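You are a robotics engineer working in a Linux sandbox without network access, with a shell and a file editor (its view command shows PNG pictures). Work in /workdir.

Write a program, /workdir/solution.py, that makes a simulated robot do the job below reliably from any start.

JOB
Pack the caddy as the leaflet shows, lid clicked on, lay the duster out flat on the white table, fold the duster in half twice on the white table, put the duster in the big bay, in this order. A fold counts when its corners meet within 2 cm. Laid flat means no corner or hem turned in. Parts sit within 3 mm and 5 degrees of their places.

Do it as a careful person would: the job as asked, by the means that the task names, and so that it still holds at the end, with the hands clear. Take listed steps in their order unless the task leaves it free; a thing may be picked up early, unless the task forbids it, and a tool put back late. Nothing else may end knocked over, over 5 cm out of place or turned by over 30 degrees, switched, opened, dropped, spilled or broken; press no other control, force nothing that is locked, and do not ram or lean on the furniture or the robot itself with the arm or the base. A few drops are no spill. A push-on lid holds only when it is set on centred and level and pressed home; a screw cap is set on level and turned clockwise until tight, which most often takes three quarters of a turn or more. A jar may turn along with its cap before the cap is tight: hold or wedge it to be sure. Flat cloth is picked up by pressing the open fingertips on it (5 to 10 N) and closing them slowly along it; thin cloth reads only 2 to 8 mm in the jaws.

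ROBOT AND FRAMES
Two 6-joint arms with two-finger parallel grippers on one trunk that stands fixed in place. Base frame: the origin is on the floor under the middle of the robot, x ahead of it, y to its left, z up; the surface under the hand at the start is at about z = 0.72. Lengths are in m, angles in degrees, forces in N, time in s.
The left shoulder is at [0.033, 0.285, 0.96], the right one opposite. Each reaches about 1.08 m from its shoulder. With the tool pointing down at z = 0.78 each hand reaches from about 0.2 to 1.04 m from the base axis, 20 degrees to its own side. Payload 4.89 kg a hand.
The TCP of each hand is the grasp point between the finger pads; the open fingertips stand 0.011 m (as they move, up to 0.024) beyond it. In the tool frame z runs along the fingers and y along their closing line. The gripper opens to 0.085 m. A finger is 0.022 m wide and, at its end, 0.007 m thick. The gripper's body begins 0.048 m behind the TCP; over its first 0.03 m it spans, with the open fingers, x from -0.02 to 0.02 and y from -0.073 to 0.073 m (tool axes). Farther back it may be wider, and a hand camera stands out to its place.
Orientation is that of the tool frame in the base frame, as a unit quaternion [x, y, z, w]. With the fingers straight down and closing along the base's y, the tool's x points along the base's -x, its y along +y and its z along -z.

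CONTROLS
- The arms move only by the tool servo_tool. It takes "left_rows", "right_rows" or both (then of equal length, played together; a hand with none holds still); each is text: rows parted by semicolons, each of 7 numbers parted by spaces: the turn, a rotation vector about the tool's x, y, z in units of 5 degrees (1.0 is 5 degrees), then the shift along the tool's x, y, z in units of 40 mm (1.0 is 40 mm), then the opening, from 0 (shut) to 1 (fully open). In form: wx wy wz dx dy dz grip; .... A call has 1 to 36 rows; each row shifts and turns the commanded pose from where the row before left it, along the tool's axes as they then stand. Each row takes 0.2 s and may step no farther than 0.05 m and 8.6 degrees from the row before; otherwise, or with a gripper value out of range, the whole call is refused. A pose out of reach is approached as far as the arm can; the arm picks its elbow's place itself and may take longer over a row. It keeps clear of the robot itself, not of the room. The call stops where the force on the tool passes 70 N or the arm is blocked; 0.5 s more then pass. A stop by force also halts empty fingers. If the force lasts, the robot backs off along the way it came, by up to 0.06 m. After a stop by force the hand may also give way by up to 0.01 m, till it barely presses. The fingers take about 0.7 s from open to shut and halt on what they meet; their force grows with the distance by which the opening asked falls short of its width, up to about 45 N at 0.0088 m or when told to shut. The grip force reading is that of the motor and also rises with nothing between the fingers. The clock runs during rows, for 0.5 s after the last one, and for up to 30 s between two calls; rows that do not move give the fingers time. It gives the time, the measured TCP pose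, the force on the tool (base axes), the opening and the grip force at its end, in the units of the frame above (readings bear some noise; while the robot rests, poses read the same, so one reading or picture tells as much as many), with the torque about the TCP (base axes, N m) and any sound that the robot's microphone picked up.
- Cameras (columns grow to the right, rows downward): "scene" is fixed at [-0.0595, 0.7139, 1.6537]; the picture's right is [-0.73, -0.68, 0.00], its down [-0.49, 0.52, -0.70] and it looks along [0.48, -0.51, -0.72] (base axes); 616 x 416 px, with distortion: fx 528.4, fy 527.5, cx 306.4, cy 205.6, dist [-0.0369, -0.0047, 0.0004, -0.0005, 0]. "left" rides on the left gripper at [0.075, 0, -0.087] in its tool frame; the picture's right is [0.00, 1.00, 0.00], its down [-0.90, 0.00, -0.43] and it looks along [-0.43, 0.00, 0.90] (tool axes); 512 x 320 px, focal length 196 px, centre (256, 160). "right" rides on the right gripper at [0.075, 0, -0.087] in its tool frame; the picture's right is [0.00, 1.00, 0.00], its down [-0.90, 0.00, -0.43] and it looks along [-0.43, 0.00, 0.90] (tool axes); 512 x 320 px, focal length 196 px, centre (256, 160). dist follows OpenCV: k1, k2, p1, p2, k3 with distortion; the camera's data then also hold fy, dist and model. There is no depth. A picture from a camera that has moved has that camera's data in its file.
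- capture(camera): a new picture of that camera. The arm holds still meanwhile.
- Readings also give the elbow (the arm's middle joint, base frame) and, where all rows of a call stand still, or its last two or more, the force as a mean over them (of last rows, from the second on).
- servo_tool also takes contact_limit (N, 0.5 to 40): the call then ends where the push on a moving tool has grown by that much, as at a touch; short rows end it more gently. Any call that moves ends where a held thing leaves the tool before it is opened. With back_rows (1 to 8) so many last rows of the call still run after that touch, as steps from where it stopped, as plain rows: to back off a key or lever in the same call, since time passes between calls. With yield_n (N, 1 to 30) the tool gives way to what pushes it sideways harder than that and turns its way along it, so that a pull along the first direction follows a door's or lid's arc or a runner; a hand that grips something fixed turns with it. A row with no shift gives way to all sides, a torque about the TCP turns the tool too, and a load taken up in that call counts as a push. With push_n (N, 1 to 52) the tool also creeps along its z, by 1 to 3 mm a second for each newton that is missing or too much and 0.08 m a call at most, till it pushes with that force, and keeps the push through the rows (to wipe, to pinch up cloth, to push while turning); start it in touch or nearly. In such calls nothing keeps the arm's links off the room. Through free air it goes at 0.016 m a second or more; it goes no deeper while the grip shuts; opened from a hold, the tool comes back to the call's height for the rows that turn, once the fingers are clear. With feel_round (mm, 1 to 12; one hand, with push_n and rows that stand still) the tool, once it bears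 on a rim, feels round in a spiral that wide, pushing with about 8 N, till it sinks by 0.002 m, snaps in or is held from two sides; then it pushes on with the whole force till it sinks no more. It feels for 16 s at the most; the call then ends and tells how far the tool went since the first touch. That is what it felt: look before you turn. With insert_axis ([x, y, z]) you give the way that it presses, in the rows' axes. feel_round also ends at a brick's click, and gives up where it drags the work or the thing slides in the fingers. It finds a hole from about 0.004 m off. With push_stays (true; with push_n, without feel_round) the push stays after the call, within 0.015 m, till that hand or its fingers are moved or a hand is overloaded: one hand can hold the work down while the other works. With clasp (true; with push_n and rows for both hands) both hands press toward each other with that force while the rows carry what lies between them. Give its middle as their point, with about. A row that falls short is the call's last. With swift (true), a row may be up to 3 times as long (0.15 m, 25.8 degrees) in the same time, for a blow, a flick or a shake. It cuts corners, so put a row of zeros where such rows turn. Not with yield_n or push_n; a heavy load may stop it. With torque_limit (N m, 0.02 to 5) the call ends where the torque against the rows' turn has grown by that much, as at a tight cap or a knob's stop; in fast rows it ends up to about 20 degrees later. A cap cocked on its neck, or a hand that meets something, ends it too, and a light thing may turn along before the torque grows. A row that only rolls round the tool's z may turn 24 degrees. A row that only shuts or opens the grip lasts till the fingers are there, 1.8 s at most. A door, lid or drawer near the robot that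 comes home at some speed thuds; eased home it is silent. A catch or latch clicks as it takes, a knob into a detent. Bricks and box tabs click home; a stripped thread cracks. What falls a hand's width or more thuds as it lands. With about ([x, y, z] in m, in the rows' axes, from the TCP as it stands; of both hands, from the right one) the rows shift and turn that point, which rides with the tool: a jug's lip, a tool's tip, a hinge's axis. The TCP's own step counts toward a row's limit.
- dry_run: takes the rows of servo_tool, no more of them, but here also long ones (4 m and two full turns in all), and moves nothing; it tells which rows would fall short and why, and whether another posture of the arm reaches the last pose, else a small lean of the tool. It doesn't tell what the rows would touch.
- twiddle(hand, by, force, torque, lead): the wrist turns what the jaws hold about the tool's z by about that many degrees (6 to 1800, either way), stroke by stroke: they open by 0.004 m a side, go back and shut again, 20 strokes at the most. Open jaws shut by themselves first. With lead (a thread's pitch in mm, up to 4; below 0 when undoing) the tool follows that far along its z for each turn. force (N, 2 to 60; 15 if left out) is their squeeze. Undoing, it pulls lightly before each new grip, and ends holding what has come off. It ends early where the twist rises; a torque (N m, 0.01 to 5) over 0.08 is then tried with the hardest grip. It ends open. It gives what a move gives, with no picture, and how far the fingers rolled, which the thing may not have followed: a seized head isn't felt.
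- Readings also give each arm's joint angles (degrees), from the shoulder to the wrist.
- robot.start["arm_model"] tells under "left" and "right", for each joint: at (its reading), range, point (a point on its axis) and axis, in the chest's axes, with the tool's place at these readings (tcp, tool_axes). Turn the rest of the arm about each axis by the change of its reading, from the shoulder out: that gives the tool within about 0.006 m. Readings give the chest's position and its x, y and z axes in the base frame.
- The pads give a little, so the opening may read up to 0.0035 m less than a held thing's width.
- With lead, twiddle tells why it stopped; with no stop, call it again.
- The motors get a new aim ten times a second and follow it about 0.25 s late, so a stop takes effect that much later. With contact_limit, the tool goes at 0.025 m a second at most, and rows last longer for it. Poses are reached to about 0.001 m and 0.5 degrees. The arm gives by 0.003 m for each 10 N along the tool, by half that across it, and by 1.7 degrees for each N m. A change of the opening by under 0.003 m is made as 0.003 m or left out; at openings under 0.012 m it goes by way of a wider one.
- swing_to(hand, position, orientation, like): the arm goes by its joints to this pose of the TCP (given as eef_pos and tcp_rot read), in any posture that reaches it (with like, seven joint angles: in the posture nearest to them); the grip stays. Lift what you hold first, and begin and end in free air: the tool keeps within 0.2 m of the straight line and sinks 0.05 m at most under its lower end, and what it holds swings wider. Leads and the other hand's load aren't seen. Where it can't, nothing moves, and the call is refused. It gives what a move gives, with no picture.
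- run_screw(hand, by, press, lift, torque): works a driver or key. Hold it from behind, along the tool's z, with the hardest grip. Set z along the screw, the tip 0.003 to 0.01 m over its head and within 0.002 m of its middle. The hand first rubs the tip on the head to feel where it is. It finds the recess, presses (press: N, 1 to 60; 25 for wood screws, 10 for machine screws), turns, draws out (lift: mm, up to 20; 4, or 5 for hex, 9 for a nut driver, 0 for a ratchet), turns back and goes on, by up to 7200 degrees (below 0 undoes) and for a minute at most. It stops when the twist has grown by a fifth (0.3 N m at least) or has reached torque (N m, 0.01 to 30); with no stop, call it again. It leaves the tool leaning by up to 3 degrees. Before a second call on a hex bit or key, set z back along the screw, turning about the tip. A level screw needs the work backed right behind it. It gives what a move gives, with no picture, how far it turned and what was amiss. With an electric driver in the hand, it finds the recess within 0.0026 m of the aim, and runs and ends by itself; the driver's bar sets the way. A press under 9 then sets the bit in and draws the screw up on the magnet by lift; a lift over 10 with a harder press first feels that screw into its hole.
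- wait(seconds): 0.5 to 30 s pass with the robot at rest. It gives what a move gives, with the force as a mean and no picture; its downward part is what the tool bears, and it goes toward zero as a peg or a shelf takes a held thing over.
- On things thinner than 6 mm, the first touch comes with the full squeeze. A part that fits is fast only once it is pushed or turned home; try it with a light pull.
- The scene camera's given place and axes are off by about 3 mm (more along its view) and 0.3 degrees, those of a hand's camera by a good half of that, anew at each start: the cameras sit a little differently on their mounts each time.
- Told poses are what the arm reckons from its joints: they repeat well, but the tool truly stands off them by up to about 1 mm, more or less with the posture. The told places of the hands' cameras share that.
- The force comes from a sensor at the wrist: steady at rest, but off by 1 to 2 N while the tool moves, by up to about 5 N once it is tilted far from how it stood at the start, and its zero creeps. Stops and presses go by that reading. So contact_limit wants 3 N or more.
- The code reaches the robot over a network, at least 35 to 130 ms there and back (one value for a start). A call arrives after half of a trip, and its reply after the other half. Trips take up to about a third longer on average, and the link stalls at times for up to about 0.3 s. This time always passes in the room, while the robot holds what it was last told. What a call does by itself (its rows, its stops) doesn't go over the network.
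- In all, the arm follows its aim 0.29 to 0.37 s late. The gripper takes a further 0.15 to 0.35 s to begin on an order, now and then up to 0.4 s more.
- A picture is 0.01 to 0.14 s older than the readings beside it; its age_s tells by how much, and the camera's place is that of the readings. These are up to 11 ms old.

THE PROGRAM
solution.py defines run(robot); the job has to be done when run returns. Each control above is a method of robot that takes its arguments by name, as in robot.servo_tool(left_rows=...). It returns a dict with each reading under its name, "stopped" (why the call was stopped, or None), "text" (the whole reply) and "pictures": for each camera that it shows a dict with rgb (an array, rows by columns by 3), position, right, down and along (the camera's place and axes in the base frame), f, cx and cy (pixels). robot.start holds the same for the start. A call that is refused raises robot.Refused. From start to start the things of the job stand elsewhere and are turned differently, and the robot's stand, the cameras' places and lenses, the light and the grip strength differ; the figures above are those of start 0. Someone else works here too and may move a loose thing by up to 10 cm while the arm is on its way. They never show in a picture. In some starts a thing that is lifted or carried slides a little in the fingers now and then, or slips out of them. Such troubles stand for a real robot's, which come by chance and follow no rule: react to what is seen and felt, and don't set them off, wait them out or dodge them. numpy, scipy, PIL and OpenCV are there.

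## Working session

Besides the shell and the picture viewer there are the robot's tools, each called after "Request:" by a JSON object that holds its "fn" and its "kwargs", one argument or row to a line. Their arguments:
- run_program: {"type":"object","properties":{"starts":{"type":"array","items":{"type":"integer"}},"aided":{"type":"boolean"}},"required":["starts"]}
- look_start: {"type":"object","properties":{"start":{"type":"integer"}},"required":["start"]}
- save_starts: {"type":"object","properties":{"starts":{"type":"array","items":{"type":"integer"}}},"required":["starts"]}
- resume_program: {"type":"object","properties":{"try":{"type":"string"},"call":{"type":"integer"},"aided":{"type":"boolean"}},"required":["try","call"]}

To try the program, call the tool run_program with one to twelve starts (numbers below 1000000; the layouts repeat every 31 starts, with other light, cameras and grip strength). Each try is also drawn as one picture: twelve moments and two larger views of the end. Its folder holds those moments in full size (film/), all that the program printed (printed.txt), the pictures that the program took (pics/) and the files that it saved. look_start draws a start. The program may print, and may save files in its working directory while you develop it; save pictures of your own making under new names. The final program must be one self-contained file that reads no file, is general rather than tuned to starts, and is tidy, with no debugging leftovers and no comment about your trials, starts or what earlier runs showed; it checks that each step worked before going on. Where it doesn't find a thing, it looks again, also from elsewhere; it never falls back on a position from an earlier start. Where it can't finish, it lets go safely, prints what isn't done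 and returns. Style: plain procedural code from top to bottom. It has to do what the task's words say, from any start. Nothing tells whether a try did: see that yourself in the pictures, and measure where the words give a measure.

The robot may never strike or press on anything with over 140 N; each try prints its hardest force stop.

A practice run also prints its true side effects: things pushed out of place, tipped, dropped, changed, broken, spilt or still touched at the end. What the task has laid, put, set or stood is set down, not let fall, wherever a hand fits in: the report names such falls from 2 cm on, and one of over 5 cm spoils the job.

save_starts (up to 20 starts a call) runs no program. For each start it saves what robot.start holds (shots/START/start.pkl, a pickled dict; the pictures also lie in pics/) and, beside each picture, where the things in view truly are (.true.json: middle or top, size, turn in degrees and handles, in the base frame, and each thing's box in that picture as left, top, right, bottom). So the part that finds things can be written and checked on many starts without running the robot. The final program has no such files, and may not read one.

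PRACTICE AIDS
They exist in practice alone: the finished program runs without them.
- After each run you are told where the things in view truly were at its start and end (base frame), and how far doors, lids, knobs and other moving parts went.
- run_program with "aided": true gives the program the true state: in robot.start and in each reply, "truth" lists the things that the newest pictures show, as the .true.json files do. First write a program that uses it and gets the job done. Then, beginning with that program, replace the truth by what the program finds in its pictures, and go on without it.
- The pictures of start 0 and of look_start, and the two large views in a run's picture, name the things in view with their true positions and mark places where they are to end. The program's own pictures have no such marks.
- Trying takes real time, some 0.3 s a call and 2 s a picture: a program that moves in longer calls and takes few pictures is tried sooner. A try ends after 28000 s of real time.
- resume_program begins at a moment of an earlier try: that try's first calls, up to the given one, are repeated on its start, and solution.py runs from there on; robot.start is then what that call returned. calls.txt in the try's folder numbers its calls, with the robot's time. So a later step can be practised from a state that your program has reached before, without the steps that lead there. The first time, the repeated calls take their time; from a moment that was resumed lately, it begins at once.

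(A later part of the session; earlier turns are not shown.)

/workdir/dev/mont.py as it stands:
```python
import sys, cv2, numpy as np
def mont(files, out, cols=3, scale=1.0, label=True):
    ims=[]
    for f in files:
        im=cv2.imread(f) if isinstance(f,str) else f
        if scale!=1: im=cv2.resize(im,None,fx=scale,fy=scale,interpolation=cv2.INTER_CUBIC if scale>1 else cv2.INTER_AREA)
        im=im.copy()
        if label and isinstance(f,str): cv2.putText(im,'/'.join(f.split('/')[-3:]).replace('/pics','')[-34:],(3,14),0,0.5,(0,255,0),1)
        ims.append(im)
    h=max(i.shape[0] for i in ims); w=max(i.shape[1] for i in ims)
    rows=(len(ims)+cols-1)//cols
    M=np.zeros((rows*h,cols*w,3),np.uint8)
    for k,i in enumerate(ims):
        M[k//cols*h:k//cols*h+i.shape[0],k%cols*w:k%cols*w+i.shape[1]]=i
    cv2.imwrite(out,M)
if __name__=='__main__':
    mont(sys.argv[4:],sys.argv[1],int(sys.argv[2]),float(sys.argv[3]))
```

```bash
cd /workdir && cat src/c_things.py
```

```text
# ---------------------------------------------------------------- the caddy and its parts
# A place is [x, y, heading of the thing's length]. The caddy's own axes run from its middle
# toward the big bay and to the left; seats are given in them.

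FLOOR_Z, PLATE_Z, WALL_Z, HOLDER_Z = 0.726, 0.738, 0.748, 0.74
CADDY_SIZE, HOLDER_SIZE = (0.302, 0.212), (0.09, 0.044)
BAY_MIDDLE = (0.036, 0.0)
PLAY = 0.0012
PARTS = {
    "tin": {"size": (0.052, 0.052), "height": 0.033, "round": True, "grip": 0.016, "seat": (-0.115, 0.070), "rest": FLOOR_Z},
    "lid": {"size": (0.054, 0.054), "height": 0.011, "round": True, "grip": 0.0025, "seat": (-0.115, 0.070), "rest": 0.753},
    "cork": {"size": (0.05, 0.035), "height": 0.03, "round": False, "grip": 0.016, "seat": (-0.115, 0.007), "rest": FLOOR_Z},
    "brush": {"size": (0.016, 0.016), "height": 0.084, "round": True, "grip": 0.022, "seat": (-0.115, -0.083), "rest": FLOOR_Z},
    "stick": {"size": (0.014, 0.014), "height": 0.06, "round": False, "grip": 0.027, "seat": (-0.115, -0.042), "rest": FLOOR_Z},
}

# Mixes of red, green and blue that read higher on a thing than round it. WOOD mixes their logarithms, so shade does not count.
WARM, RED, DARK, BROWN, WOOD = (1.0, 0.0, -1.0), (1.0, -1.6, 0.6), (-0.4, -0.4, -0.2), (0.4, -0.2, -0.8), (0.6, 0.0, -0.6)

# For each thing's top: its size, its height, and the ranges of its colour's depth and hue.
TOPS = {
    "caddy": (CADDY_SIZE, PLATE_Z, (0.1, 0.5), (0.24, 0.65)),
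    "holder": (HOLDER_SIZE, HOLDER_Z, (0.12, 0.4), (0.33, 0.75)),
    "cork": ((0.048, 0.033), 0.75, (0.24, 0.55), (0.34, 0.62)),
    "tin": ((0.046, 0.046), 0.753, (0.3, 0.7), (0.16, 0.4)),
    "lid": ((0.052, 0.052), 0.731, (0.12, 1.0), (0.78, 1.6)),
}


def in_base(place, points):
    points = np.asarray(points, float)
    return np.concatenate([place[:2] + spun(points, place[2]), points[..., 2:]], -1)


def seat_of(name):
    caddy = now["places"]["caddy"]
    return np.append(in_base(caddy, PARTS[name]["seat"]), caddy[2])


def solid(size, levels, rounded=False, middle=(0.0, 0.0)):
    """The corners of an upright box or cylinder, at each of the given heights."""
    unit_shape = [toward(a) for a in range(0, 360, 6)] if rounded else [(1, 1), (-1, 1), (-1, -1), (1, -1)]
    return np.vstack([with_height(np.array(unit_shape) * size / 2 + middle, z) for z in levels])


def part_solid(name, foot, margin=0.0):
    part = PARTS[name]
    return solid(np.array(part["size"]) + 2 * margin, (foot, foot + part["height"] + margin), part["round"])


def outline_model(name, foot=TABLE_Z):
    """A thing's outlines, each as (corners, colour mix, the faces that are no part of it as (axis, value))."""
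    if name == "caddy":
        joint = BAY_MIDDLE[0] - 0.115
        blocks = [solid((0.072, CADDY_SIZE[1]), (TABLE_Z, PLATE_Z), middle=(joint - 0.036, 0.0)),
                  solid((0.23, CADDY_SIZE[1]), (TABLE_Z, WALL_Z), middle=BAY_MIDDLE)]
        pockets = [solid(np.array(part["size"]) + PLAY, (PLATE_Z,), part["round"], part["seat"])
                   for part in PARTS.values() if part["rest"] == FLOOR_Z]
        return [(block, WOOD, [(0, joint)]) for block in blocks] + [(pocket, DARK, []) for pocket in pockets]
    if name == "holder":
        return [(solid(HOLDER_SIZE, (TABLE_Z, HOLDER_Z)), WARM, [])]
    if name == "tin":
        return [(solid((0.047, 0.047), (foot + 0.0332,), True), WARM, [])]
    if name == "brush":
        return [(solid((0.016, 0.016), (foot + 0.02, foot + 0.042), True), RED, [(2, foot + 0.02), (2, foot + 0.042)])]
    if name == "stick":
        return [(solid((0.0136, 0.0136), (foot + 0.022, foot + 0.06)), DARK, [(2, foot + 0.022)])]
    if name == "lid":
        return [(solid((0.0525, 0.0525), (foot, foot + 0.0107), True), RED, [])]
    bevelled = [solid((0.0475, 0.032), (foot, foot + 0.03)), solid((0.0495, 0.034), (foot + 0.001, foot + 0.029))]
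    return [(np.vstack(bevelled), BROWN, [])]


def covered(view, solids):
    """The view, with these solids counted as hiding what lies behind them."""
    hidden = np.zeros(view["free"].shape, np.uint8)
    for corners in solids:
        if ((corners - view["position"]) @ view["along"]).min() > 0.01:
            cv2.fillConvexPoly(hidden, cv2.convexHull(np.round(project(view, corners)).astype(np.int32)), 1)
    return dict(view, free=view["free"] & (hidden == 0))


def sample(picture, pixels):
    return ndimage.map_coordinates(picture.astype(np.float32), [pixels[..., 1], pixels[..., 0]], order=1)


def find_edges(view, place, model, reach):
    """Search the picture across the model's outlines, `reach` pixels either way.

    Gives the model's points, the outward directions there, the pixels of the edges, and which were found."""
    found = []
    for corners, mix, unseen in model:
        pixels = project(view, in_base(place, corners))
        hull = cv2.convexHull(pixels.astype(np.float32), returnPoints=False)[:, 0]
        points, normals = [], []
        for i, j in zip(hull, np.roll(hull, -1)):
            span = pixels[j] - pixels[i]
            if length(span) > 2000 or any(np.allclose(corners[[i, j], axis], value) for axis, value in unseen):
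                continue
            count = max(1, int(length(span) / 2))
            shares = ((np.arange(count) + 0.5) / count)[slice(1, -1) if count > 4 else slice(None)]
            points += [corners[i] + share * (corners[j] - corners[i]) for share in shares]
            normals += [-leftward(unit(span))] * len(shares)
        if not points:
            continue
        points, normals = np.array(points), np.array(normals)
        steps = np.arange(-reach - 1.5, reach + 1.6, 0.25)
        across = project(view, in_base(place, points))[:, None] + steps[:, None] * normals[:, None]
        shade = (np.log(view["colour"] + 0.1) if mix == WOOD else view["colour"]) @ np.float32(mix)
        profile = sum(sample(shade, across + side * normals[:, None, ::-1] * [1, -1]) for side in (-1, 0, 1)) / 3
        drop = -ndimage.gaussian_filter1d(profile, 2.5, axis=1, order=1, mode="nearest") * 4
        best = 6 + np.argmax((drop * (1 - 0.4 * (steps / reach) ** 2))[:, 6:-6], axis=1)
        around = best[:, None] + np.arange(-4, 5)
        peak = np.take_along_axis(drop, around, 1)
        weights = np.maximum(peak - 0.6 * peak.max(1, keepdims=True), 1e-9)
        offset = (steps[around] * weights).sum(1) / weights.sum(1)
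        shown = sample(view["free"], across).min(1) > 0.99
        edges = across[:, 0] + (offset - steps[0])[:, None] * normals
        found.append([values[shown] for values in (points, normals, edges, peak.max(1) > 0.015)])
    return [np.concatenate(values) for values in zip(*found)] if found else [np.zeros((0, n)) for n in (3, 2, 2)] + [np.zeros(0, bool)]


def fit_outlines(views, place, model, reaches=(6, 3, 2), also=()):
    """Move a place till the model's outlines lie on the pictures' edges, and give what was found.

    `also` may free the thing's "rise" and the camera's error on its "mount". "match" is the share of edges met."""
    scale = np.array([0.004, 0.004, 4.0, 0.004] + [0.002] * 3 + [0.2] * 3)
    loose = np.array([True] * 3 + ["rise" in also] + ["mount" in also] * 6)
    state = np.concatenate([place, np.zeros(7)])
    for reach in reaches:
        lifted = [(corners + [0, 0, state[3]], mix, [(axis, value + state[3] * (axis == 2)) for axis, value in unseen])
                  for corners, mix, unseen in model]
        edges = [find_edges(remounted(view, state[4:]), state[:3], lifted, reach) for view in views]

        def moved(step):
            trial = state.copy()
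            trial[loose] += step * scale[loose]
            return trial

        def misfit(step):
            trial = moved(step)
            rise = [0, 0, trial[3] - state[3]]
            gaps = [((project(remounted(view, trial[4:]), in_base(trial[:3], points + rise)) - pixels) * normals).sum(1)[sharp]
                    for view, (points, normals, pixels, sharp) in zip(views, edges)]
            return np.concatenate(gaps + [0.3 * ((trial - state) / scale)[:4], (trial / scale)[4:]])

        answer = least_squares(misfit, np.zeros(loose.sum()), loss="cauchy", f_scale=reach / 5)
        state = moved(answer.x)
    match = np.sum(np.abs(answer.fun[:-10]) < 0.9) / max(12, sum(len(found[0]) for found in edges))
    return {"place": state[:3], "rise": state[3], "mount": state[4:], "match": match}


def refit(views, place, model, also=()):
    """Fit a thing that has hardly moved, trying further starts where the outlines lock onto the wrong edges."""
    fits = [fit_outlines(views, place, model, (3, 2, 2), also)]
    for start in ((0.0, 0.0), (0.004, 0.0), (-0.004, 0.0), (0.0, 0.004), (0.0, -0.004)):
        if max(fit["match"] for fit in fits) < 0.85:
            fits.append(fit_outlines(views, place + [*start, 0.0], model, (4, 2, 2) if any(start) else (10, 4, 2), also))
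    return max(fits, key=lambda fit: fit["match"])


def depth_and_hue(colour):
    """How strong a warm colour is (0 on the table), and its hue from yellow (0) to red (1)."""
    red, green, blue = np.moveaxis(colour, -1, 0)
    return (red - blue) / (red + blue + 0.05), (red - green) / np.maximum(red - blue, 0.02)


def between(values, limits):
    return np.clip(0.5 + np.minimum(values - limits[0], limits[1] - values) / 0.06, 0, 1)


def standing_solid(name, margin=0.0):
    """The corners of a thing where it is known to stand."""
    if name in PARTS:
        corners = part_solid(name, now["feet"][name], margin)
    else:
        size, top = (CADDY_SIZE, WALL_Z) if name == "caddy" else (HOLDER_SIZE, HOLDER_Z)
        corners = solid(np.array(size) + 2 * margin, (TABLE_Z, top))
    return in_base(now["places"][name], corners)


def likely_places(views, name, low, high):
    """The places within a box where a thing's top shows with clear table round it, the best first."""
    size, z, depths, hues = TOPS[name]
    cell, rim = (0.004, 0.016) if name == "caddy" else (0.002, 0.01)
    wooden = [standing_solid(other, 0.002) for other in ("caddy", "holder") if other in now["places"] and name not in (other, "caddy")]
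    grid = make_grid(np.array(low) - size[0], np.array(high) + size[0], cell)
    like, count = np.zeros((2,) + grid["shape"], np.float32)
    clutter = np.full(grid["shape"], np.inf, np.float32)
    for view in views:
        colour, seen = from_above(view, grid, z)
        apart = from_above(covered(view, wooden), grid, z)[1]
        seen = seen if name in ("tin", "lid") else apart
        depth, hue = depth_and_hue(colour)
        like += seen * between(depth, depths) * between(hue, hues)
        count += seen
        clutter = np.where(apart, np.minimum(clutter, 1 - between(depth, (-0.2, 0.11))), clutter)
    like, clutter = np.where(count > 0, like / np.maximum(count, 1), 0.2), np.where(np.isinf(clutter), 0.2, clutter)
    reach = int((length(size) / 2 + 2 * rim) / cell)
    offsets = (np.moveaxis(np.indices((2 * reach + 1,) * 2), 0, -1) - reach) * cell
    angles = [0] if size[0] == size[1] else range(-90, 90, 5 if name == "caddy" else 10)
    scores = []
    for angle in angles:
        local = spun(offsets, -angle)
        beyond = np.linalg.norm(local, axis=-1) - size[0] / 2 if size[0] == size[1] else (np.abs(local) - np.array(size) / 2).max(-1)
        inner, outer = np.float32(beyond < 0), np.float32((beyond > 2 * cell) & (beyond < 2 * cell + rim))
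        scores.append(cv2.filter2D(like, -1, inner / inner.sum()) - cv2.filter2D(clutter, -1, outer / outer.sum()))
    places = grid_places(grid)
    score = np.max(scores, axis=0) * ((places >= low) & (places <= high)).all(-1)
    peaks = np.argwhere((score == ndimage.maximum_filter(score, 15)) & (score > 0.45))
    peaks = sorted(map(tuple, peaks), key=lambda peak: -score[peak])[:3]
    return [np.append(places[peak], angles[int(np.argmax([s[peak] for s in scores]))]) for peak in peaks]


def find_thing(views, name, low, high, reaches):
    """Where a thing stands on the table within a box, or None."""
    for place in likely_places(views, name, low, high):
        fits = [fit_outlines(views, place + [0, 0, about], outline_model(name), reaches)
                for about in {"caddy": (0, 180), "cork": (0, 90)}.get(name, (0,))]
        fit = max(fits, key=lambda fit: fit["match"])
        log("FIND", name, place, fit["place"], fit["match"])  # dev
        if fit["match"] > 0.45:
            return np.append(fit["place"][:2], wrap(fit["place"][2]))
    return None


def fill_holder(views, holder):
    """Note the holder's place, and those of the brush and the stick in it: the stick is the dark one."""
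    ends = [in_base(holder, [way * 0.025, 0.0]) for way in (1, -1)]
    if "holder" in now["places"]:
        stick_first = toward(now["places"]["holder"][2]) @ toward(holder[2]) > 0
    else:
        shades = []
        for end in ends:
            spots = [(view, project(view, with_height([end], z))) for view in views for z in (0.765, 0.775, 0.782)]
            shades.append(np.median([sample(view["colour"][..., 1], at)[0] for view, at in spots if sample(view["free"], at)[0] > 0.99] or [1.0]))
        stick_first = shades[0] < shades[1]
    now["places"]["holder"] = holder + [0, 0, 0 if stick_first else 180]
    for name, end in zip(("stick", "brush"), ends if stick_first else ends[::-1]):
        if name in now["in holder"]:
            now["places"][name], now["feet"][name] = np.append(end, holder[2]), 0.725


# ---------------------------------------------------------------- a part that lies anyhow
# A lie is [x, y, z of the part's middle, its turn from upright as a rotation vector in degrees].

COLOUR_CELLS = (20, 24, 24, 10)


def upright_lie(name, place, foot):
    return np.array([place[0], place[1], foot + PARTS[name]["height"] / 2, 0.0, 0.0, place[2]])


def pieces_of(name):
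    """A part's differently coloured pieces, as corners about its middle, the lower one first."""
    part = PARTS[name]
    half, step = part["height"] / 2, 4 if part["round"] else 1
    if name == "brush":
        return [solid(part["size"], (-half, 0.0), True)[::step], solid((0.018, 0.018), (0.0, half), True)[::step]]
    wax = [solid((0.046, 0.046), (half,), True)[::step]] if name == "tin" else []
    return [solid(part["size"], (-half, half), part["round"])[::step]] + wax


def lying(corners, lie):
    return lie[:3] + corners @ turn(lie[3:]).T


def drawn(view, pieces):
    """Which of the pieces, counted from 1, shows at each pixel of a window, and that window."""
    outlines = [cv2.convexHull(np.round(np.clip(project(view, piece), -999, 999) * 8).astype(np.int32)) for piece in pieces]
    points, size = np.vstack(outlines)[:, 0] // 8, view["free"].shape[::-1]
    low, high = np.clip(points.min(0), 0, np.array(size) - 1), np.clip(points.max(0) + 2, 1, size)
    labels = np.zeros((high - low)[::-1], np.uint8)
    for label, outline in enumerate(outlines, 1):
        cv2.fillConvexPoly(labels, (outline - 8 * low).astype(np.int32), label, shift=3)
    return labels, (slice(low[1], high[1]), slice(low[0], high[0]))


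def colour_cells(view):
    """Each pixel's cell in a table of brightness, warmth, redness and speckle."""
    red, green, blue = np.moveaxis(cv2.GaussianBlur(view["colour"], (0, 0), 0.7), -1, 0) + 0.02
    shade = np.log(red + green + blue)
    speckle = np.sqrt(np.maximum(cv2.cornerMinEigenVal(shade, 3), 1e-8))
    shares = ((shade + 1.6) / 3.2, (red - blue) / (red + blue) + 0.2, (red - 2 * green + blue) / (red + blue) + 0.4,
              (np.log(cv2.medianBlur(speckle, 5)) + 7) / 4)
    return np.ravel_multi_index([(share * count).astype(int) for share, count in zip(shares, COLOUR_CELLS)], COLOUR_CELLS, mode="clip")


def colour_table(cells):
    counts = np.bincount(cells, minlength=np.prod(COLOUR_CELLS)).reshape(COLOUR_CELLS)
    return ndimage.gaussian_filter(counts / max(1, len(cells)), (1.6, 0.8, 0.6, 0.8), mode="nearest").ravel()


def learn_colours(views, name):
    """Note the colours of a part's pieces from views of it as it stands."""
    lie = upright_lie(name, now["places"][name], now["feet"][name])
    pieces = [lying(piece, lie) for piece in pieces_of(name)]
    if name in now["in holder"]:
        pieces = [np.maximum(piece, [-9.0, -9.0, HOLDER_Z + 0.002]) for piece in pieces]
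    samples = [[] for _ in pieces]
    for view in views:
        labels, window = drawn(view, pieces)
        for label, cells in enumerate(samples, 1):
            cells += list(colour_cells(view)[window][ndimage.binary_erosion(labels == label) & view["free"][window]])
    now["colours", name] = [colour_table(np.array(cells, int)) for cells in samples]


def with_likeness(views, name):
    """The views, each with how much its pixels look like each piece of the part, from -1 to 1."""
    others = [standing_solid(other, 0.001) for other in now["places"] if other in PARTS and other not in (name, "tin")]
    cells = [colour_cells(view) for view in views]
    usual = 3 * colour_table(np.concatenate([c[view["free"]] for c, view in zip(cells, views)])) + 1e-7
    tables = [((table - usual) / (table + usual)).astype(np.float32) for table in now["colours", name]]
    if name == "tin":
        tables[0] *= 0.3  # its shiny wall takes on the colour of what is round it
    return [dict(view, likeness=[np.where(covered(view, others)["free"], table[c], np.float32(-0.2)) for table in tables])
            for c, view in zip(cells, views)]


def lie_score(views, pieces, lie):
    """The likeness summed over the pixels at which the part would show, and their number."""
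    pieces = [lying(piece, lie) for piece in pieces]
    total, count = 0.0, 1
    for view in views:
        labels, window = drawn(view, pieces)
        total += sum(likeness[window][labels == label].sum() for label, likeness in enumerate(view["likeness"], 1))
        count += np.count_nonzero(labels)
    return total, count


def find_lie(views, name, spot, reach):
    """How a part lies within reach of a spot, or None if it does not show."""
    views, pieces, chance = with_likeness(views, name), pieces_of(name), np.random.default_rng(0)
    places = grid_places(make_grid(spot - reach, spot + reach, 0.005))
    points = np.stack([with_height(places, z) for z in TABLE_Z + np.arange(0.006, 0.06, 0.008)]).reshape(-1, 3)
    votes = sum(sample(cv2.GaussianBlur(np.max(view["likeness"], axis=0) + 1, (0, 0), 4), project(view, points)) for view in views)

    def climb(lie, steps, first, last):
        score = lie_score(views, pieces, lie)[0]
        for size in np.geomspace(first, last, steps):
            trial = lie + size * chance.normal(size=6) * [0.001, 0.001, 0.001, 3.0, 3.0, 3.0] * (chance.random(6) < 0.5)
            trial[2] += max(0.0, TABLE_Z - lying(np.vstack(pieces), trial)[:, 2].min())
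            better = lie_score(views, pieces, trial)[0]
            if better > score:
                score, lie = better, trial
        return score, lie

    turns = [[0.0, 0.0, about] for about in (0.0, 60.0, 120.0)] + [[*toward(about) * 90, 0.0] for about in range(0, 360, 45)]
    turns += [Rotation.from_euler("xz", [90, about], degrees=True).as_rotvec(degrees=True) for about in (45, 90, 135)]
    tries = [climb(np.append(points[np.argmax(votes)], start), 120, 6.0, 2.0) for start in turns]
    tries = [climb(lie, 400, 3.0, 0.4) for _, lie in sorted(tries, key=lambda found: -found[0])[:4]]
    lie = max(tries, key=lambda found: found[0])[1]
    total, count = lie_score(views, pieces, lie)
    log("LIE", name, lie[:3], turn(lie[3:])[:, 2], total / count, TRUTH.get(TN[name], {}).get("centre"), TRUTH.get(TN[name], {}).get("tilt"))  # dev
    return lie if total / count > 0.1 else None
```

```bash
cd /workdir && cat src/d_packing.py
```

```text
# ---------------------------------------------------------------- finding the way among the things

PACKER = "left"


def gripper_balls(p, gap):
    """The hand as balls: their middles in the base frame and their radii."""
    half, tip = gap / 2, tip_length(gap)
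    balls = [(x, side * (half + 0.004), z, 0.004) for x in (-0.007, 0.0, 0.007) for side in (-1, 1) for z in (tip - 0.004, tip - 0.018)]
    balls += [(0.0, side * y, z, radius) for side in (-1, 1) for y, z, radius in
              ((half + 0.011, tip - 0.036, 0.013), (half / 2 + 0.034, -0.04, 0.016), (0.053, -0.066, 0.02), (0.018, -0.066, 0.02))]
    balls += [(0.0, 0.0, -0.11, 0.042)] + [(0.08, y, -0.1, 0.02) for y in (-0.02, 0.02)]
    balls = np.array(balls)
    return p[:3] + balls[:, :3] @ axes(p).T, balls[:, 3]


def clearance(middles, radii, beside):
    """The least gap between the balls and the known things, other than those named."""
    things = []
    for name, place in now["places"].items():
        if name == "caddy":
            things += [(place, CADDY_SIZE, PLATE_Z, False),
                       (np.append(in_base(place, BAY_MIDDLE), place[2]), (0.23, CADDY_SIZE[1]), WALL_Z, False)]
        elif name == "holder":
            things.append((place, HOLDER_SIZE, HOLDER_Z, False))
        elif name not in beside:
            part = PARTS[name]
            things.append((place, part["size"], now["feet"][name] + part["height"], part["round"]))
    least = 1.0
    for place, size, top, rounded in things:
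        local = spun(middles[:, :2] - place[:2], -place[2])
        aside = np.linalg.norm(local, axis=1) - size[0] / 2 if rounded else np.linalg.norm(np.maximum(np.abs(local) - np.array(size) / 2, 0), axis=1)
        least = min(least, (np.hypot(np.maximum(aside, 0), np.maximum(middles[:, 2] - top, 0)) - radii).min())
    if now.get("heap") is not None:
        aside = np.linalg.norm(middles[:, None, :2] - now["heap"], axis=2).min(1)
        least = min(least, (np.hypot(aside, np.maximum(middles[:, 2] - 0.745, 0)) - radii).min() + 0.006)
    return least


def way_round(a, b):
    """The level stations from pose a to pose b that keep the hand away from the leaflet behind the caddy."""
    caddy = now["places"]["caddy"]
    local = [spun(p[:2] - caddy[:2], -caddy[2]) for p in (a, b)]
    if max(local[0][0], local[1][0]) < 0.1 or max(local[0][1], local[1][1]) < -0.2:
        return [a, b]
    corner = in_base(caddy, [0.05, min(local[0][1], local[1][1])])
    return [a, np.concatenate([corner, (a[2:] + b[2:]) / 2]), b]


def travel(robot, p, **options):
    """Bring the empty packing hand to a pose, over the top of everything on the table."""
    here = where(PACKER)
    z = max(0.86, here[2], p[2])
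    stations = way_round(at_height(here, z), at_height(p, z)) if length(here[:2] - p[:2]) > 0.03 else []
    go(robot, {PACKER: [leaned_to_reach(PACKER, station) for station in stations] + [p]}, rest=1, **options)


def look_over(robot, spot, height=0.45):
    p = viewpoint(PACKER, np.array(spot, float), height)
    here = where(PACKER)
    go(robot, {PACKER: [leaned_to_reach(PACKER, at_height(here, max(here[2], min(p[2], 1.05)))), p],
               "right": [at_height(where("right"), max(1.0, where("right")[2])), rest_pose("right")]}, rest=1, opening=FULL_OPEN)
    return snap(robot, PACKER)


# ---------------------------------------------------------------- looking for things

def find_caddy(robot):
    """Find the caddy from high above, and give the views that were taken."""
    views = []
    for spot in ((0.44, 0.12), (0.68, 0.08), (0.6, 0.35), (0.6, -0.15)):
        views.append(look_over(robot, spot))
        place = find_thing(views, "caddy", (0.25, -0.3), (1.0, 0.7), (4, 2)) if len(views) > 1 else None
        if place is not None:
            now["places"]["caddy"] = place
            return views
    raise Trouble("the caddy is not to be seen")


def find_parts(robot, names, views=()):
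    """Find loose things from high above, looking from more places while any is missing."""
    caddy, views, missing = now["places"]["caddy"], list(views), list(names)
    if len(views) < 2 or caddy[0] > 0.6:
        views.append(look_over(robot, caddy[:2] + [0.12, -0.24]))
    for spot in ((-0.08, -0.24), (0.2, -0.3), (0.0, -0.45), (0.0, 0.0), None):
        for name in list(missing):
            place = find_thing(views, name, caddy[:2] + [-0.2, -0.6], caddy[:2] + [0.38, -0.11], (3, 2))
            if place is not None:
                missing.remove(name)
                note_place(views, name, place)
        if not missing:
            outline = duster_outline(views, caddy[:2] + [0.0, -0.46])
            now["heap"] = None if outline is None else outline[::10]
            return
        if spot:
            views = views[-1:] + [look_over(robot, caddy[:2] + spot, 0.4)]
    raise Trouble("the %s is not to be seen" % missing[0])


def note_place(views, name, place):
    if name == "holder":
        fill_holder(views, place)
    else:
        now["places"][name], now["feet"][name] = place, TABLE_Z


def caddy_views(views, held=()):
    hiding = [standing_solid(name, 0.003) for name in now["packed"]] + list(held)
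    return [covered(view, hiding) for view in views]


def learn_camera(robot):
    """See the pockets from three sides, which tells how the hand's camera really sits on its mount."""
    for _ in range(3):
        caddy = now["places"]["caddy"]
        views = []
        for yaw in (-80, 0, 100):
            travel(robot, leaned_to_reach(PACKER, pose(in_base(caddy, [-0.1, -0.01]), 0.82, yaw)))
            views.append(snap(robot, PACKER))
        fit = fit_outlines(caddy_views(views), caddy, outline_model("caddy"), (10, 5, 2, 2), ["mount"])
        log("MOUNT", fit["mount"], fit["match"], fit["place"])  # dev
        if fit["match"] > 0.8:
            now["places"]["caddy"], now["mount"][PACKER] = fit["place"], now["mount"][PACKER] + fit["mount"]
            return
        find_caddy(robot)
    raise Trouble("the caddy's pockets do not show clearly")


# ---------------------------------------------------------------- taking a part

def hold_of(p, xy, foot):
    """A hand's pose as it would be if the part that it grips stood at the origin and the hand headed along x."""
    return pose(spun(p[:2] - xy, -p[3]), p[2] - foot, 0.0, spun(p[4:], -p[3]))


def holding_at(hold, place, z):
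    """The hand's pose that puts the foot of the held part at a place."""
    return pose(in_base(place, hold[:2]), z + hold[2], place[2], spun(hold[4:], place[2]))


def held_foot(hold, p):
    return np.append(p[:2] - spun(hold[:2], p[3]), p[3]), p[2] - hold[2]


def seated_pose(name, hold):
    """The hand's pose that seats a part. The stick goes in with the jaws across the row of pockets."""
    return holding_at(hold, seat_of(name) + [0, 0, -90 if name == "stick" else 0], PARTS[name]["rest"])


def plan_grasp(name):
    """The pose and opening for taking a part, clear of its neighbours and with the least lean, and what it will read.

    A cork that is only in reach by its ends is taken so, to be brought nearer."""
    part, place, foot = PARTS[name], now["places"][name], now["feet"][name]
    options = []
    for yaw in np.arange(-110, 151, 10) if part["round"] else wrap(place[2], 90) + np.arange(-90, 181, 90):
        by_ends = name == "cork" and abs(wrap(yaw - place[2], 180)) > 45
        thick = part["size"][0 if by_ends else 1]
        for p in level_poses(PACKER, place[:2], foot + part["grip"], yaw, thick, most=40):
            if by_ends or reachable(PACKER, seated_pose(name, hold_of(p, place[:2], foot))):
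                for spare in (0.024, 0.012):
                    room = min(clearance(*gripper_balls(raised(p, up), thick + spare), [name]) for up in (0.0, 0.015))
                    cost = abs(yaw - 20) / 200 + length(p[4:]) / 25 + max(0.0, 0.008 - room) / 0.003 + (0.024 - spare) * 40
                    options.append((cost + 2 * by_ends, p, thick + spare, thick))
                break
    if not options:
        raise Trouble("the %s is out of reach" % name)
    return min(options, key=lambda option: option[0])[1:]


def hover_over(name, p):
    return leaned_to_reach(PACKER, at_height(p, max(p[2] + 0.03, now["feet"][name] + PARTS[name]["height"] + 0.042)))


def look_closely(robot, name):
    """Hover over a part till it is seen right under the hand. Gives the plan to take it, or None."""
    slim = name in ("brush", "stick")
    for _ in range(4):
        p = plan_grasp(name)[0]
        over, views = hover_over(name, p), []
        for yaw in (math.copysign(65, 40 - p[3]), 0)[not slim:]:
            travel(robot, leaned_to_reach(PACKER, over + [0, 0, 0, yaw, 0, 0]), opening=FULL_OPEN)
            views.append(snap(robot, PACKER))
        sought = "holder" if name in now["in holder"] else name
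        if sought in TOPS:
            known = now["places"][sought]
            fit = fit_outlines(views[-1:], known, outline_model(sought), (9, 4, 2))
            place = fit["place"] if fit["match"] > 0.85 else find_thing(views[-1:], sought, known[:2] - 0.14, known[:2] + 0.14, (7, 3, 2))
            if place is None:
                find_parts(robot, [sought])
                continue
            note_place(views, sought, place)
        if slim:
            fit = fit_outlines(views, now["places"][name], outline_model(name, now["feet"][name]), (5, 2, 2))
            log("SLIM", name, fit["place"] - now["places"][name], fit["match"])  # dev
            if fit["match"] < 0.55:
                continue
            now["places"][name] = fit["place"] if sought == name else np.append(fit["place"][:2], now["places"][name][2])
        grasp = plan_grasp(name)
        if length(grasp[0][:2] - over[:2]) < 0.012:
            if ("colours", name) not in now:
                learn_colours(views, name)
            return grasp
    return None


def holds():
    return abs(width(PACKER) - now["thick"]) < 0.004


def grip_at(robot, p, over, gap, thick, doubt=0.004):
    """Go from a pose over a part down onto it and shut the jaws. Tells whether they hold it; if not, they come back."""
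    now["thick"] = thick
    go(robot, {PACKER: over}, opening=gap, rest=1)
    if not move(robot, {PACKER: p}, contact_limit=5, rest=1) or miss(PACKER, p) < 0.005:
        set_jaws(robot, [PACKER], max(0.0, thick - 0.012), 3)
        move(robot, {PACKER: where(PACKER)}, opening=0.0)
        if abs(width(PACKER) - thick) < doubt:
            now["thick"] = width(PACKER) if doubt > 0.004 else thick
            return True
    set_jaws(robot, [PACKER], gap)
    move(robot, {PACKER: np.atleast_2d(over)[::-1]})
    return False


def take(robot, name):
    """Grip a part that stands on the table or in the holder. Gives the hold, or None."""
    for _ in range(3):
        grasp = look_closely(robot, name)
        if grasp is None:
            break
        p, gap, thick = grasp
        top = now["feet"][name] + PARTS[name]["height"]
        if grip_at(robot, p, [hover_over(name, p), at_height(p, max(p[2], top + 0.03))], gap, thick):
            grip, place = where(PACKER), now["places"][name]
            across = toward(grip[3] + 90)
            return hold_of(grip, place[:2] + across * ((grip[:2] - place[:2]) @ across + now["jaws off"]), now["feet"][name])
    return None


# ---------------------------------------------------------------- putting a part in

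def carry(robot, name, load, goal):
    """Carry a load, given as points in the tool's axes, to a pose, as low as the things on the way allow.

    Tells whether it is still held."""
    here = where(PACKER)
    stations = way_round(here, at_height(goal, here[2]))
    route = np.vstack([np.linspace(a, b, 20) for a, b in zip(stations, stations[1:])])
    for p in route:
        while p[2] < 0.9:
            points = p[:3] + load @ axes(p).T
            if min(clearance(*gripper_balls(p, now["thick"]), [name]), clearance(points, 0.0, [name]), points[:, 2].min() - TABLE_Z) > 0.01:
                break
            p[2] += 0.003
    route[:, 2] = np.maximum.accumulate(ndimage.maximum_filter1d(route[:, 2], 5))
    stopped = move(robot, {PACKER: route[0]}, speed=0.08) or move(robot, {PACKER: [*route, goal]}, speed=0.15, rest=1)
    if stopped and holds():
        move(robot, {PACKER: [at_height(where(PACKER), route[-1, 2]), route[-1], goal]}, speed=0.1, rest=1)
    if holds() and miss(PACKER, goal) > 0.008:
        raise Trouble("the %s could not be carried to its place" % name)
    return holds()


def load_of(name, hold):
    return (part_solid(name, 0.0)[::5 if PARTS[name]["round"] else 1] - hold[:3]) @ axes(hold)


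def note_caddy(place):
    now["places"]["caddy"] = place
    now["places"].update({name: seat_of(name) for name in now["packed"]})


def refit_caddy(view, hiding):
    """Correct the caddy's place from a close view. Tells whether it showed there."""
    fit = refit(caddy_views([view], hiding), now["places"]["caddy"], outline_model("caddy"))
    log("CADDY", fit["place"] - now["places"]["caddy"], fit["match"])  # dev
    shows = fit["match"] > (0.5 if length(fit["place"][:2] - now["places"]["caddy"][:2]) < 0.003 else 0.75)
    if shows:
        note_caddy(fit["place"])
    return shows


def aim(robot, name, hold):
    """Hold the part over its seat and see the two together. Gives the hold as it is seen, or None if the part is lost."""
    for _ in range(4):
        over = raised(seated_pose(name, hold), 0.024 if name == "lid" else 0.036)
        if not carry(robot, name, load_of(name, hold), over):
            return None
        view = snap(robot, PACKER)
        place, foot = held_foot(hold, view["pose"])
        if name in ("tin", "lid"):
            fit = refit([view], place, outline_model(name, foot), ["rise"])
            off = spun(fit["place"][:2] - place[:2], -place[2])
            log("HELD", name, off, fit["rise"], fit["match"])  # dev
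            if fit["match"] > 0.7:
                hold = hold - [*off, fit["rise"], 0, 0, 0]
                now["jaws off"] = np.clip(now["jaws off"] + off[1], -0.002, 0.002)
        if refit_caddy(view, [in_base(place, part_solid(name, foot, 0.004))]):
            return hold
        if move(robot, {PACKER: leaned_to_reach(PACKER, raised(over, 0.1))}, rest=1):
            return None
        spot = now["places"]["caddy"][:2]
        place, foot = held_foot(hold, where(PACKER))
        view = covered(snap(robot, PACKER), [in_base(place, part_solid(name, foot, 0.004))])
        place = find_thing([view], "caddy", spot - 0.14, spot + 0.14, (8, 4, 2))
        if place is not None:
            note_caddy(place)
    raise Trouble("the caddy does not show clearly")


def lower_in(robot, name, seated):
    """Lower the held part into its seat, feeling round if it meets the rim. Tells whether it got past the rim."""
    rim = 0.006 if name == "lid" else PLATE_Z - FLOOR_Z
    move(robot, {PACKER: [at_height(seated, where(PACKER)[2] - 0.006), raised(seated, -0.003)]}, contact_limit=5)
    for radius, enough in ((2, 0.003), (4, rim - 0.0035)):
        log("DEPTH", name, where(PACKER)[:3] - seated[:3])  # dev
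        if where(PACKER)[2] - seated[2] > enough and holds():
            down = (axes(where(PACKER)).T @ [0.0, 0.0, -1.0]).tolist()
            play(robot, {PACKER: [(where(PACKER), 0.0)] * 2}, push_n=12, feel_round=radius, insert_axis=down)
    return where(PACKER)[2] - seated[2] < rim - 0.002 and holds()


def release(robot, rise):
    """Open the jaws a little and draw them up off the part."""
    set_jaws(robot, [PACKER], now["thick"] + 0.009)
    move(robot, {PACKER: leaned_to_reach(PACKER, raised(where(PACKER), rise))}, speed=0.12)
    set_jaws(robot, [PACKER], FULL_OPEN)


def set_down(robot, name, load, grips):
    """Stand the load on a clear spot of the table, the hand turned as one of these poses. Gives the spot, or None."""
    options = []
    for grip in grips:
        points = load @ axes(grip).T
        for spot in in_base(now["places"]["caddy"], grid_places(make_grid((-0.12, -0.33), (0.17, -0.16), 0.025)).reshape(-1, 2)):
            p = np.concatenate([spot - points.mean(0)[:2], [TABLE_Z - points[:, 2].min()], grip[3:]])
            if reachable(PACKER, p) and reachable(PACKER, raised(p, 0.03)):
                room = min(0.06, clearance(with_height([spot], TABLE_Z), 0.0, [name]) - 0.02, 3 * clearance(*gripper_balls(p, now["thick"] + 0.01), [name]))
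                options.append((0.05 * abs(length(spot - now["shoulder"][PACKER][:2]) - 0.6) + abs(grip[3]) / 20000 - room, p, spot))
    if not options:
        raise Trouble("there is no room to set the %s down" % name)
    _, p, spot = min(options, key=lambda option: option[0])
    if not carry(robot, name, load, raised(p, 0.018)):
        return None
    move(robot, {PACKER: raised(p, -0.012)}, contact_limit=4)
    release(robot, PARTS[name]["height"] + 0.02)
    return spot


def turned_about(p, yaws):
    return [pose(p, p[2], yaw, spun(p[4:], yaw - p[3])) for yaw in yaws]


# ---------------------------------------------------------------- when a part has got away

def look_for(robot, name):
    """Find how a part lies that is not where it should be, beginning under the hand."""
    spot = tips(PACKER)[:2]
    caddy = now["places"]["caddy"]
    for reach, z, yaws in ((0.1, 0.86, (-60, 25, 110)), (0.3, 1.08, (-60, 25, 110)), (0.1, 0.86, (-90, 0, 90)), (0.4, 1.08, (-90, 0, 90))):
        stand = spot if z < 1 else in_base(caddy, [-0.05, -0.14])
        views = []
        for yaw in yaws:
            travel(robot, leaned_to_reach(PACKER, pose(np.minimum(stand, [caddy[0] + 0.05, 9]) if stand[1] > caddy[1] - 0.18 else stand, z, yaw)), opening=FULL_OPEN)
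            views.append(snap(robot, PACKER))
        lie = find_lie(views, name, stand, reach)
        if lie is not None and z < 1 and length(lie[:2] - spot) < 0.07:
            refit_caddy(views[1], [lying(np.vstack(pieces_of(name)) * 1.2, lie)])
            return lie
        spot = spot if lie is None else lie[:2]
    raise Trouble("the %s got away and is not to be seen" % name)


def own_axes(name, lie):
    """A part's axes as it lies, turned over if it is the same either way up, and its tilt."""
    frame = turn(lie[3:])
    if name in ("cork", "stick") and frame[2, 2] < 0:
        frame = frame * [1, -1, -1]
    return frame, math.degrees(math.acos(np.clip(frame[2, 2], -1, 1)))


def bring_to_table(robot, name, lie):
    """Grip a part however it lies and set it on the table, tipped upright if the hand has room to lean."""
    frame, tilt = own_axes(name, lie)
    corners = lying(np.vstack(pieces_of(name)), lie)
    tipping = 0.0 if tilt < 35 else min(tilt, 90.0)
    if tipping and tilt < 150:
        headings = heading(frame[:, 2]) + np.array([0, 180])
    else:
        headings = np.arange(0, 360, 20) if PARTS[name]["round"] else heading(frame[:, 0]) + np.arange(0, 360, 90)
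    options = []
    for yaw in wrap(headings - 20) + 20:
        way = toward(yaw) * (-1 if tilt >= 150 or toward(yaw) @ frame[:2, 2] > 0 else 1)
        thick = np.ptp(corners[:, :2] @ toward(yaw + 90))
        for lean, tipped in ((0.55 * tipping, tipping), (0.0, 0.0), (15.0, 0.0), (-15.0, 0.0), (30.0, 0.0), (-30.0, 0.0)):
            spot = lie[:2] + way * min(0.008, PARTS[name]["height"] / 2 - 0.008) * tipped / 90
            for depth in (0.012, 0.002):
                p = tips_pose(spot, max(corners[:, 2].min() + 0.002, lie[2] - depth), yaw, way * lean, thick)
                gap = min(FULL_OPEN, thick + 0.018)
                balls = gripper_balls(p, gap)
                if reachable(PACKER, p) and (balls[0][:, 2] - balls[1])[-2:].min() > TABLE_Z + 0.025:
                    cost = max(0.0, 0.004 - clearance(*balls, [name])) / 0.001 + 2 * (tipped < tipping) + abs(lean) / 200 + abs(yaw) / 400 - 30 * depth
                    options.append((cost, p, gap, thick, p - [0, 0, 0, 0, *(way * tipped)]))
    if not options:
        raise Trouble("the %s lies out of reach" % name)
    _, p, gap, thick, tipped = min(options, key=lambda option: option[0])
    log("BRING", name, tilt, _, p, thick, tipped[4:])  # dev
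    travel(robot, leaned_to_reach(PACKER, raised(p, 0.09)), opening=gap)
    if grip_at(robot, p, raised(p, corners[:, 2].max() - lie[2] + 0.025), gap, thick, 0.009):
        p = where(PACKER)
        if not move(robot, {PACKER: raised(p, 0.004 + 0.035 * (miss(PACKER, tipped) > 0.02))}, speed=0.08):
            set_down(robot, name, (corners - p[:3]) @ axes(p), turned_about(tipped, (-45, 0, 45, 90, 135)))


def recover(robot, name):
    """Find a part that got away and stand it on the table again. Tells whether it turned out to sit in its seat."""
    part = PARTS[name]
    now["in holder"].discard(name)
    for _ in range(6):
        set_jaws(robot, [PACKER], min(FULL_OPEN, width(PACKER) + 0.01))
        move(robot, {PACKER: leaned_to_reach(PACKER, at_height(where(PACKER), max(0.86, where(PACKER)[2])))}, speed=0.12)
        lie = look_for(robot, name)
        frame, tilt = own_axes(name, lie)
        foot = lie[2] - part["height"] / 2
        now["places"][name], now["feet"][name] = np.append(lie[:2], wrap(heading(frame[:, 0]), 180)), TABLE_Z
        if tilt < 12 and length(lie[:2] - seat_of(name)[:2]) < 0.004 and foot < part["rest"] + 0.004:
            return True
        if tilt < 25 and foot < TABLE_Z + 0.008 and clearance(with_height([lie], TABLE_Z), 0.0, list(PARTS)) > part["size"][1] / 2:
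            return False
        bring_to_table(robot, name, lie)
    raise Trouble("the %s could not be stood up again" % name)


# ---------------------------------------------------------------- packing

def sits_right(robot, name):
    """Look at a part that was just let go in its seat: the cork by its colour, the others by their outlines."""
    view, rest = snap(robot, PACKER), PARTS[name]["rest"]
    refit_caddy(view, [in_base(seat_of(name), part_solid(name, rest, 0.004))])
    if name == "cork":
        views = with_likeness([view], name)
        scores = [lie_score(views, pieces_of(name), upright_lie(name, seat_of(name) + [*aside, 0.0], rest))[0]
                  for aside in [(0.0, 0.0)] + [toward(way) * 0.009 for way in range(0, 360, 45)]]
        log("SITS", name, np.array(scores).round())  # dev
        return scores[0] > 0 and np.argmax(scores) == 0
    fit = fit_outlines([view], seat_of(name), outline_model(name, rest), (5, 2))
    log("SITS", name, fit["place"] - seat_of(name), fit["match"])  # dev
    return fit["match"] > 0.4 and length(fit["place"][:2] - seat_of(name)[:2]) < 0.0035


def press_lid(robot):
    """Press the lid home with the shut fingertips. Tells whether it clicked."""
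    top = PARTS["lid"]["rest"] + PARTS["lid"]["height"]
    p = level_pose(PACKER, seat_of("lid")[:2], top + 0.003, 0.0, 0.0)
    go(robot, {PACKER: raised(p, 0.015)}, opening=0.0, rest=2)
    for push in (28, 40):
        go(robot, {PACKER: p}, speed=0.08)
        play(robot, {PACKER: [(p, 0.0)] * 10}, push_n=push)
        move(robot, {PACKER: raised(p, 0.015)}, speed=0.08)
        if now["clicks"]:
            return True
    return False


def put_in(robot, name):
    """One try to take a part and seat it. Tells whether it now sits in its seat."""
    hold = take(robot, name)
    if hold is None:
        if ("colours", name) not in now or name in now["in holder"]:
            raise Trouble("the %s could not be gripped" % name)
        return recover(robot, name)
    now["in holder"].discard(name)
    now["clicks"] = 0
    by_ends = now["thick"] > PARTS[name]["size"][1]
    for _ in range(0 if by_ends else 2):
        hold = aim(robot, name, hold)
        if hold is None:
            return recover(robot, name)
        if lower_in(robot, name, seated_pose(name, hold)):
            release(robot, PARTS[name]["height"] - PARTS[name]["grip"] + 0.025)
            return sits_right(robot, name) or recover(robot, name)
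        if not holds():
            return recover(robot, name)
    set_down(robot, name, load_of(name, hold), turned_about(hold, (-50, 130) if by_ends else (0, 40)))
    return recover(robot, name)


def pack(robot, name):
    for _ in range(6):
        if put_in(robot, name):
            now["places"][name], now["feet"][name] = seat_of(name), PARTS[name]["rest"]
            if name != "lid" or press_lid(robot):
                now["packed"].append(name)
                return
            bring_to_table(robot, name, look_for(robot, name))
            recover(robot, name)
    raise Trouble("the %s would not go into its place" % name)


def pack_caddy(robot):
    views = find_caddy(robot)
    find_parts(robot, ("holder", "cork", "tin", "lid"), views)
    learn_camera(robot)
    for name in PARTS:
        pack(robot, name)
```

```bash
cd /workdir && cat dev/wrap.py dev/build.py dev/ed.py dev/env.py; cat dev/tl dev/sm; ls dev runs | head -120 | tr '\n' ' '
```

```text
# ---- development only
import pickle, traceback, time as _time
_log = open('log.txt', 'w')
_views = []
TRUTH = {}
TN = {'tin': 'little wax tin', 'lid': 'red wax lid', 'cork': 'cork block', 'brush': 'wax brush', 'stick': 'dark filler stick', 'caddy': 'polishing caddy', 'holder': 'brush holder'}
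def log(*a):
    print(*[np.round(x, 4).tolist() if isinstance(x, np.ndarray) else (round(x, 4) if isinstance(x, float) else x) for x in a], file=_log, flush=True)
def print_(*a):
    log('PRINT', *a); print(*a)
def log_lay(lay):
    _views[-1]['lay'] = lay
    log('LAY', len(_views) - 1, np.array(lay['note'], float), 'cost', lay['cost'], 'way', lay['way'], 'spin', lay['spin'], *lay['poses'].values())
class Logged:
    def __init__(self, robot):
        self.robot = robot; self.start = robot.start; self.Refused = robot.Refused; self.n = 0
        for t in robot.start.get('truth', []): TRUTH[t['name']] = t
    def __getattr__(self, name):
        def call(**kw):
            r = getattr(self.robot, name)(**kw)
            self.n += 1
            for t in r.get('truth', []): TRUTH[t['name']] = t
            who = '<'.join(f.name for f in traceback.extract_stack()[-2:-7:-1] if f.name not in ('play', 'move', 'go', 'run', '<module>', '_run', 'snap'))
            if name == 'dry_run':
                log('#%d' % self.n, 'dry', r['text'].replace('\n', ' | ')[:260])
            elif name == 'capture':
                d = [t for t in r.get('truth', []) if t['name'] == 'duster']
                log('#%d' % self.n, 'capture', len(_views), kw['camera'], who, *([d[0]['own_corners'], d[0]['lies_open'], d[0]['top_z']] if d else []))
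            else:
                s = ''
                for h in HANDS:
                    if h + '_rows' in kw or (name != 'servo_tool' and h + '_eef_pos' in r):
                        if h + '_eef_pos' not in r: continue
                        p = pose_from_axes(np.array(r[h + '_eef_pos']), Rotation.from_quat(r[h + '_tcp_rot']).as_matrix(), 0)
                        s += ' %s%d[%.4f %.4f %.4f|%.1f %.1f %.1f] F%s w%.4f' % (h[0].upper(), kw.get(h + '_rows', '').count(';') + 1, *p, r[h + '_force'], r[h + '_grip_width'])
                if 'duster' in TRUTH and any(f.name in ('fold_in_half', 'put_in_bay', 'lay_out_flat') for f in traceback.extract_stack()) and 'overhead' not in who: s += '\n   K ' + str(np.round(np.array(TRUTH['duster']['own_corners']) * 1000).astype(int).tolist())
                extra = [l for l in r['text'].split('\n') if not l.startswith(('clock', 'left_', 'right_', 'chest', 'left joints', 'right joints'))]
                log('#%d' % self.n, r.get('clock'), who, {k: v for k, v in kw.items() if not k.endswith('_rows')} or '', s, *extra)
            return r
        return call
_snap = snap
def snap(robot, hand):
    v = _snap(robot, hand)
    _views.append({**{k: x for k, x in v.items() if k not in ('colour', 'free', 'rgb')}, 'png': cv2.imencode('.png', v['rgb'])[1], 'truth': dict(TRUTH), 'call': robot.n,
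                   'who': [f.name for f in traceback.extract_stack()[-2:-7:-1]]})
    return v
_run = run
def run(robot):
    try:
        _run(Logged(robot))
    except Exception:
        log(traceback.format_exc()); print(traceback.format_exc().splitlines()[-1][:200])
    finally:
        pickle.dump(_views, open('views.pkl', 'wb'))
import sys,glob
parts=[a for a in sys.argv[1:] if a!='final']
src=sorted(glob.glob('/workdir/src/*.py'))
s=''.join(open(f).read() for f in src)
if 'final' in sys.argv:
    s=''.join(l for l in s.splitlines(True) if not l.rstrip().endswith('# dev'))
else:
    s+=''.join('\n\n'+open(f).read() for f in parts)+open('/workdir/dev/wrap.py').read()
open('/workdir/solution.py','w').write(s)
compile(s,'solution.py','exec')
def sub(f,a,b):
    s=open(f).read(); assert s.count(a)==1,(f,a,s.count(a)); open(f,'w').write(s.replace(a,b))
def cut(f,a,b,new=''):
    s=open(f).read(); i=s.index(a); j=s.index(b,i) if b else len(s); open(f,'w').write(s[:i]+new+s[j:])
A='src/a_motion.py'; B='src/b_pictures.py'; C='src/c_things.py'; D='src/d_packing.py'; E='src/e_duster_look.py'; F='src/f_duster.py'
import glob,pickle,sys,json,os
sys.path.insert(0,'/workdir/dev')
from mont import mont
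def log(*a): pass
for f in sorted(glob.glob('/workdir/src/*.py')): exec(compile(open(f).read(),f,'exec'))
now['shoulder']={h:np.array([0.06,0.42*SIDE[h],0.96]) for h in HANDS}
def views(run):
    V=pickle.load(open(run+'/views.pkl','rb'))
    for v in V:
        v['rgb']=cv2.imdecode(v['png'],1); v['free']=gripper_free(v); v['colour']=balanced(v)
    return V
def runs(n): return sorted(glob.glob('/workdir/runs/%03d_*'%n),key=lambda d:(len(d),d))
def show(colour):
    return np.ascontiguousarray(np.clip(colour[::-1,::-1,::-1]*200,0,255).astype(np.uint8))
def px(grid,p):
    c=(np.asarray(p)[:2]-grid['low'])/grid['cell']
    return (int(round(grid['shape'][1]-1-c[1])),int(round(grid['shape'][0]-1-c[0])))
STROKE=0.08; LANDING=((-0.006,0.02),(0.0,0.005)); FOLD_INSET=0.016; BAY_BITE=0.03; BAY_TIP=20.; SLACK=0.01; now["places"]={}; now["feet"]={}; PINCH_GAP=0.044; CORNER_INSET=0.008; SKEW=45; FOLD_TIP=25.; FOLD_PUSH=10; now["held"]=[]
#!/bin/bash
# tl run start n : tail of the log without the long parts
grep -v -E '^(  |Traceback)' /workdir/runs/$1_start$2/log.txt | tail -${3:-15} | sed -E 's/<pack_caddy//; s/ \[\[0\..*$//; s/stopped in row ([0-9]+) \((left|right) hand\): the force on the tool changed.*/TOUCH r\1/; s/.insert_axis.: \[[^]]*\]//' | cut -c1-${4:-250}
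#!/bin/bash
# sm run [starts] : short summary of the cloth part
r=$1; shift
for d in runs/${r}_start*; do s=${d##*start}; if [ $# -gt 0 ] && [[ " $* " != *" $s "* ]]; then continue; fi
python3 - $d <<'P'
import sys,re
d=sys.argv[1]; L=open(d+'/log.txt').read().split('\n'); o=[]; fold=False
for l in L:
    w=l.split()
    if not w: continue
    if w[0]=='PARAMS': o.append(' '.join(w[1:])+' |')
    elif w[0]=='SHEET':
        a=[eval(x) for x in re.findall(r'\[[^\]]*\]',l)]; ar=float(w[2])
        o.append('%s:%d'%(w[1][0],ar*100)+('(s%d c%d h%d)'%(max(abs(x-.33) for x in a[0])*1000,max(a[1])*1000,max(a[2])*1000) if ar>.9 else ''))
    elif w[0]=='TROUBLE': o.append('!'+' '.join(w[2:5]))
    elif w[0]=='MEET':
        fold=True; a=eval(re.search(r'\[[^\]]*\]',l).group()); o.append('\n    %s %s'%(w[1],a[:2] if w[1]=='fold1' else a[-1] if w[1]!='flat' else w[-2]))
    elif w[0]=='PINCH' and (fold or float(w[-1])<0.0013): o.append('%s%.1f'%(w[1][0],float(w[-1])*1000))
print(d.split('start')[1],' '.join(o).replace('\n    ',' || '))
P
done
dev: build.py ch.py e.py ed.py env.py fk geo.py heaps.py lay.py lib0.py lk mont.py old_f.txt pk.py sm t.py tab.py tl vc.py vz.py wrap.py x1.py x2.py x3.py x4.py x5.py x6.py x7.py x8.py  runs: 003_start0 004_start0 005_start2 006_start1 006_start2 006_start27 007_start1 007_start13 007_start14 007_start15 007_start2 007_start9 008_start1 008_start32 008_start40 008_start63 008_start9 009_start40 010_start1 010_start13 010_start14 010_start19 010_start2 010_start24 010_start25 010_start9 011_start0 011_start17 011_start20 011_start24 011_start29 011_start3 011_start41 011_start6 012_start0 012_start17 012_start20 012_start3 012_start30 012_start43 013_start10 013_start11 013_start12 013_start16 013_start18 013_start4 013_start48 013_start5 013_start61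 013_start62 013_start7 013_start8 014_start12 014_start21 014_start22 014_start61 014_start7 014_start8 015_start2 016_start100 016_start106 016_start109 016_start117 016_start118 016_start93 016_start94 016_start96 017_start124 017_start125 017_start126 017_start127 017_start131 017_start133 017_start137 017_start140 017_start148 017_start149 018_start155 018_start156 018_start157 018_start158 018_start159 018_start160 018_start161 018_start162 018_start163 018_start164 018_start165 
```

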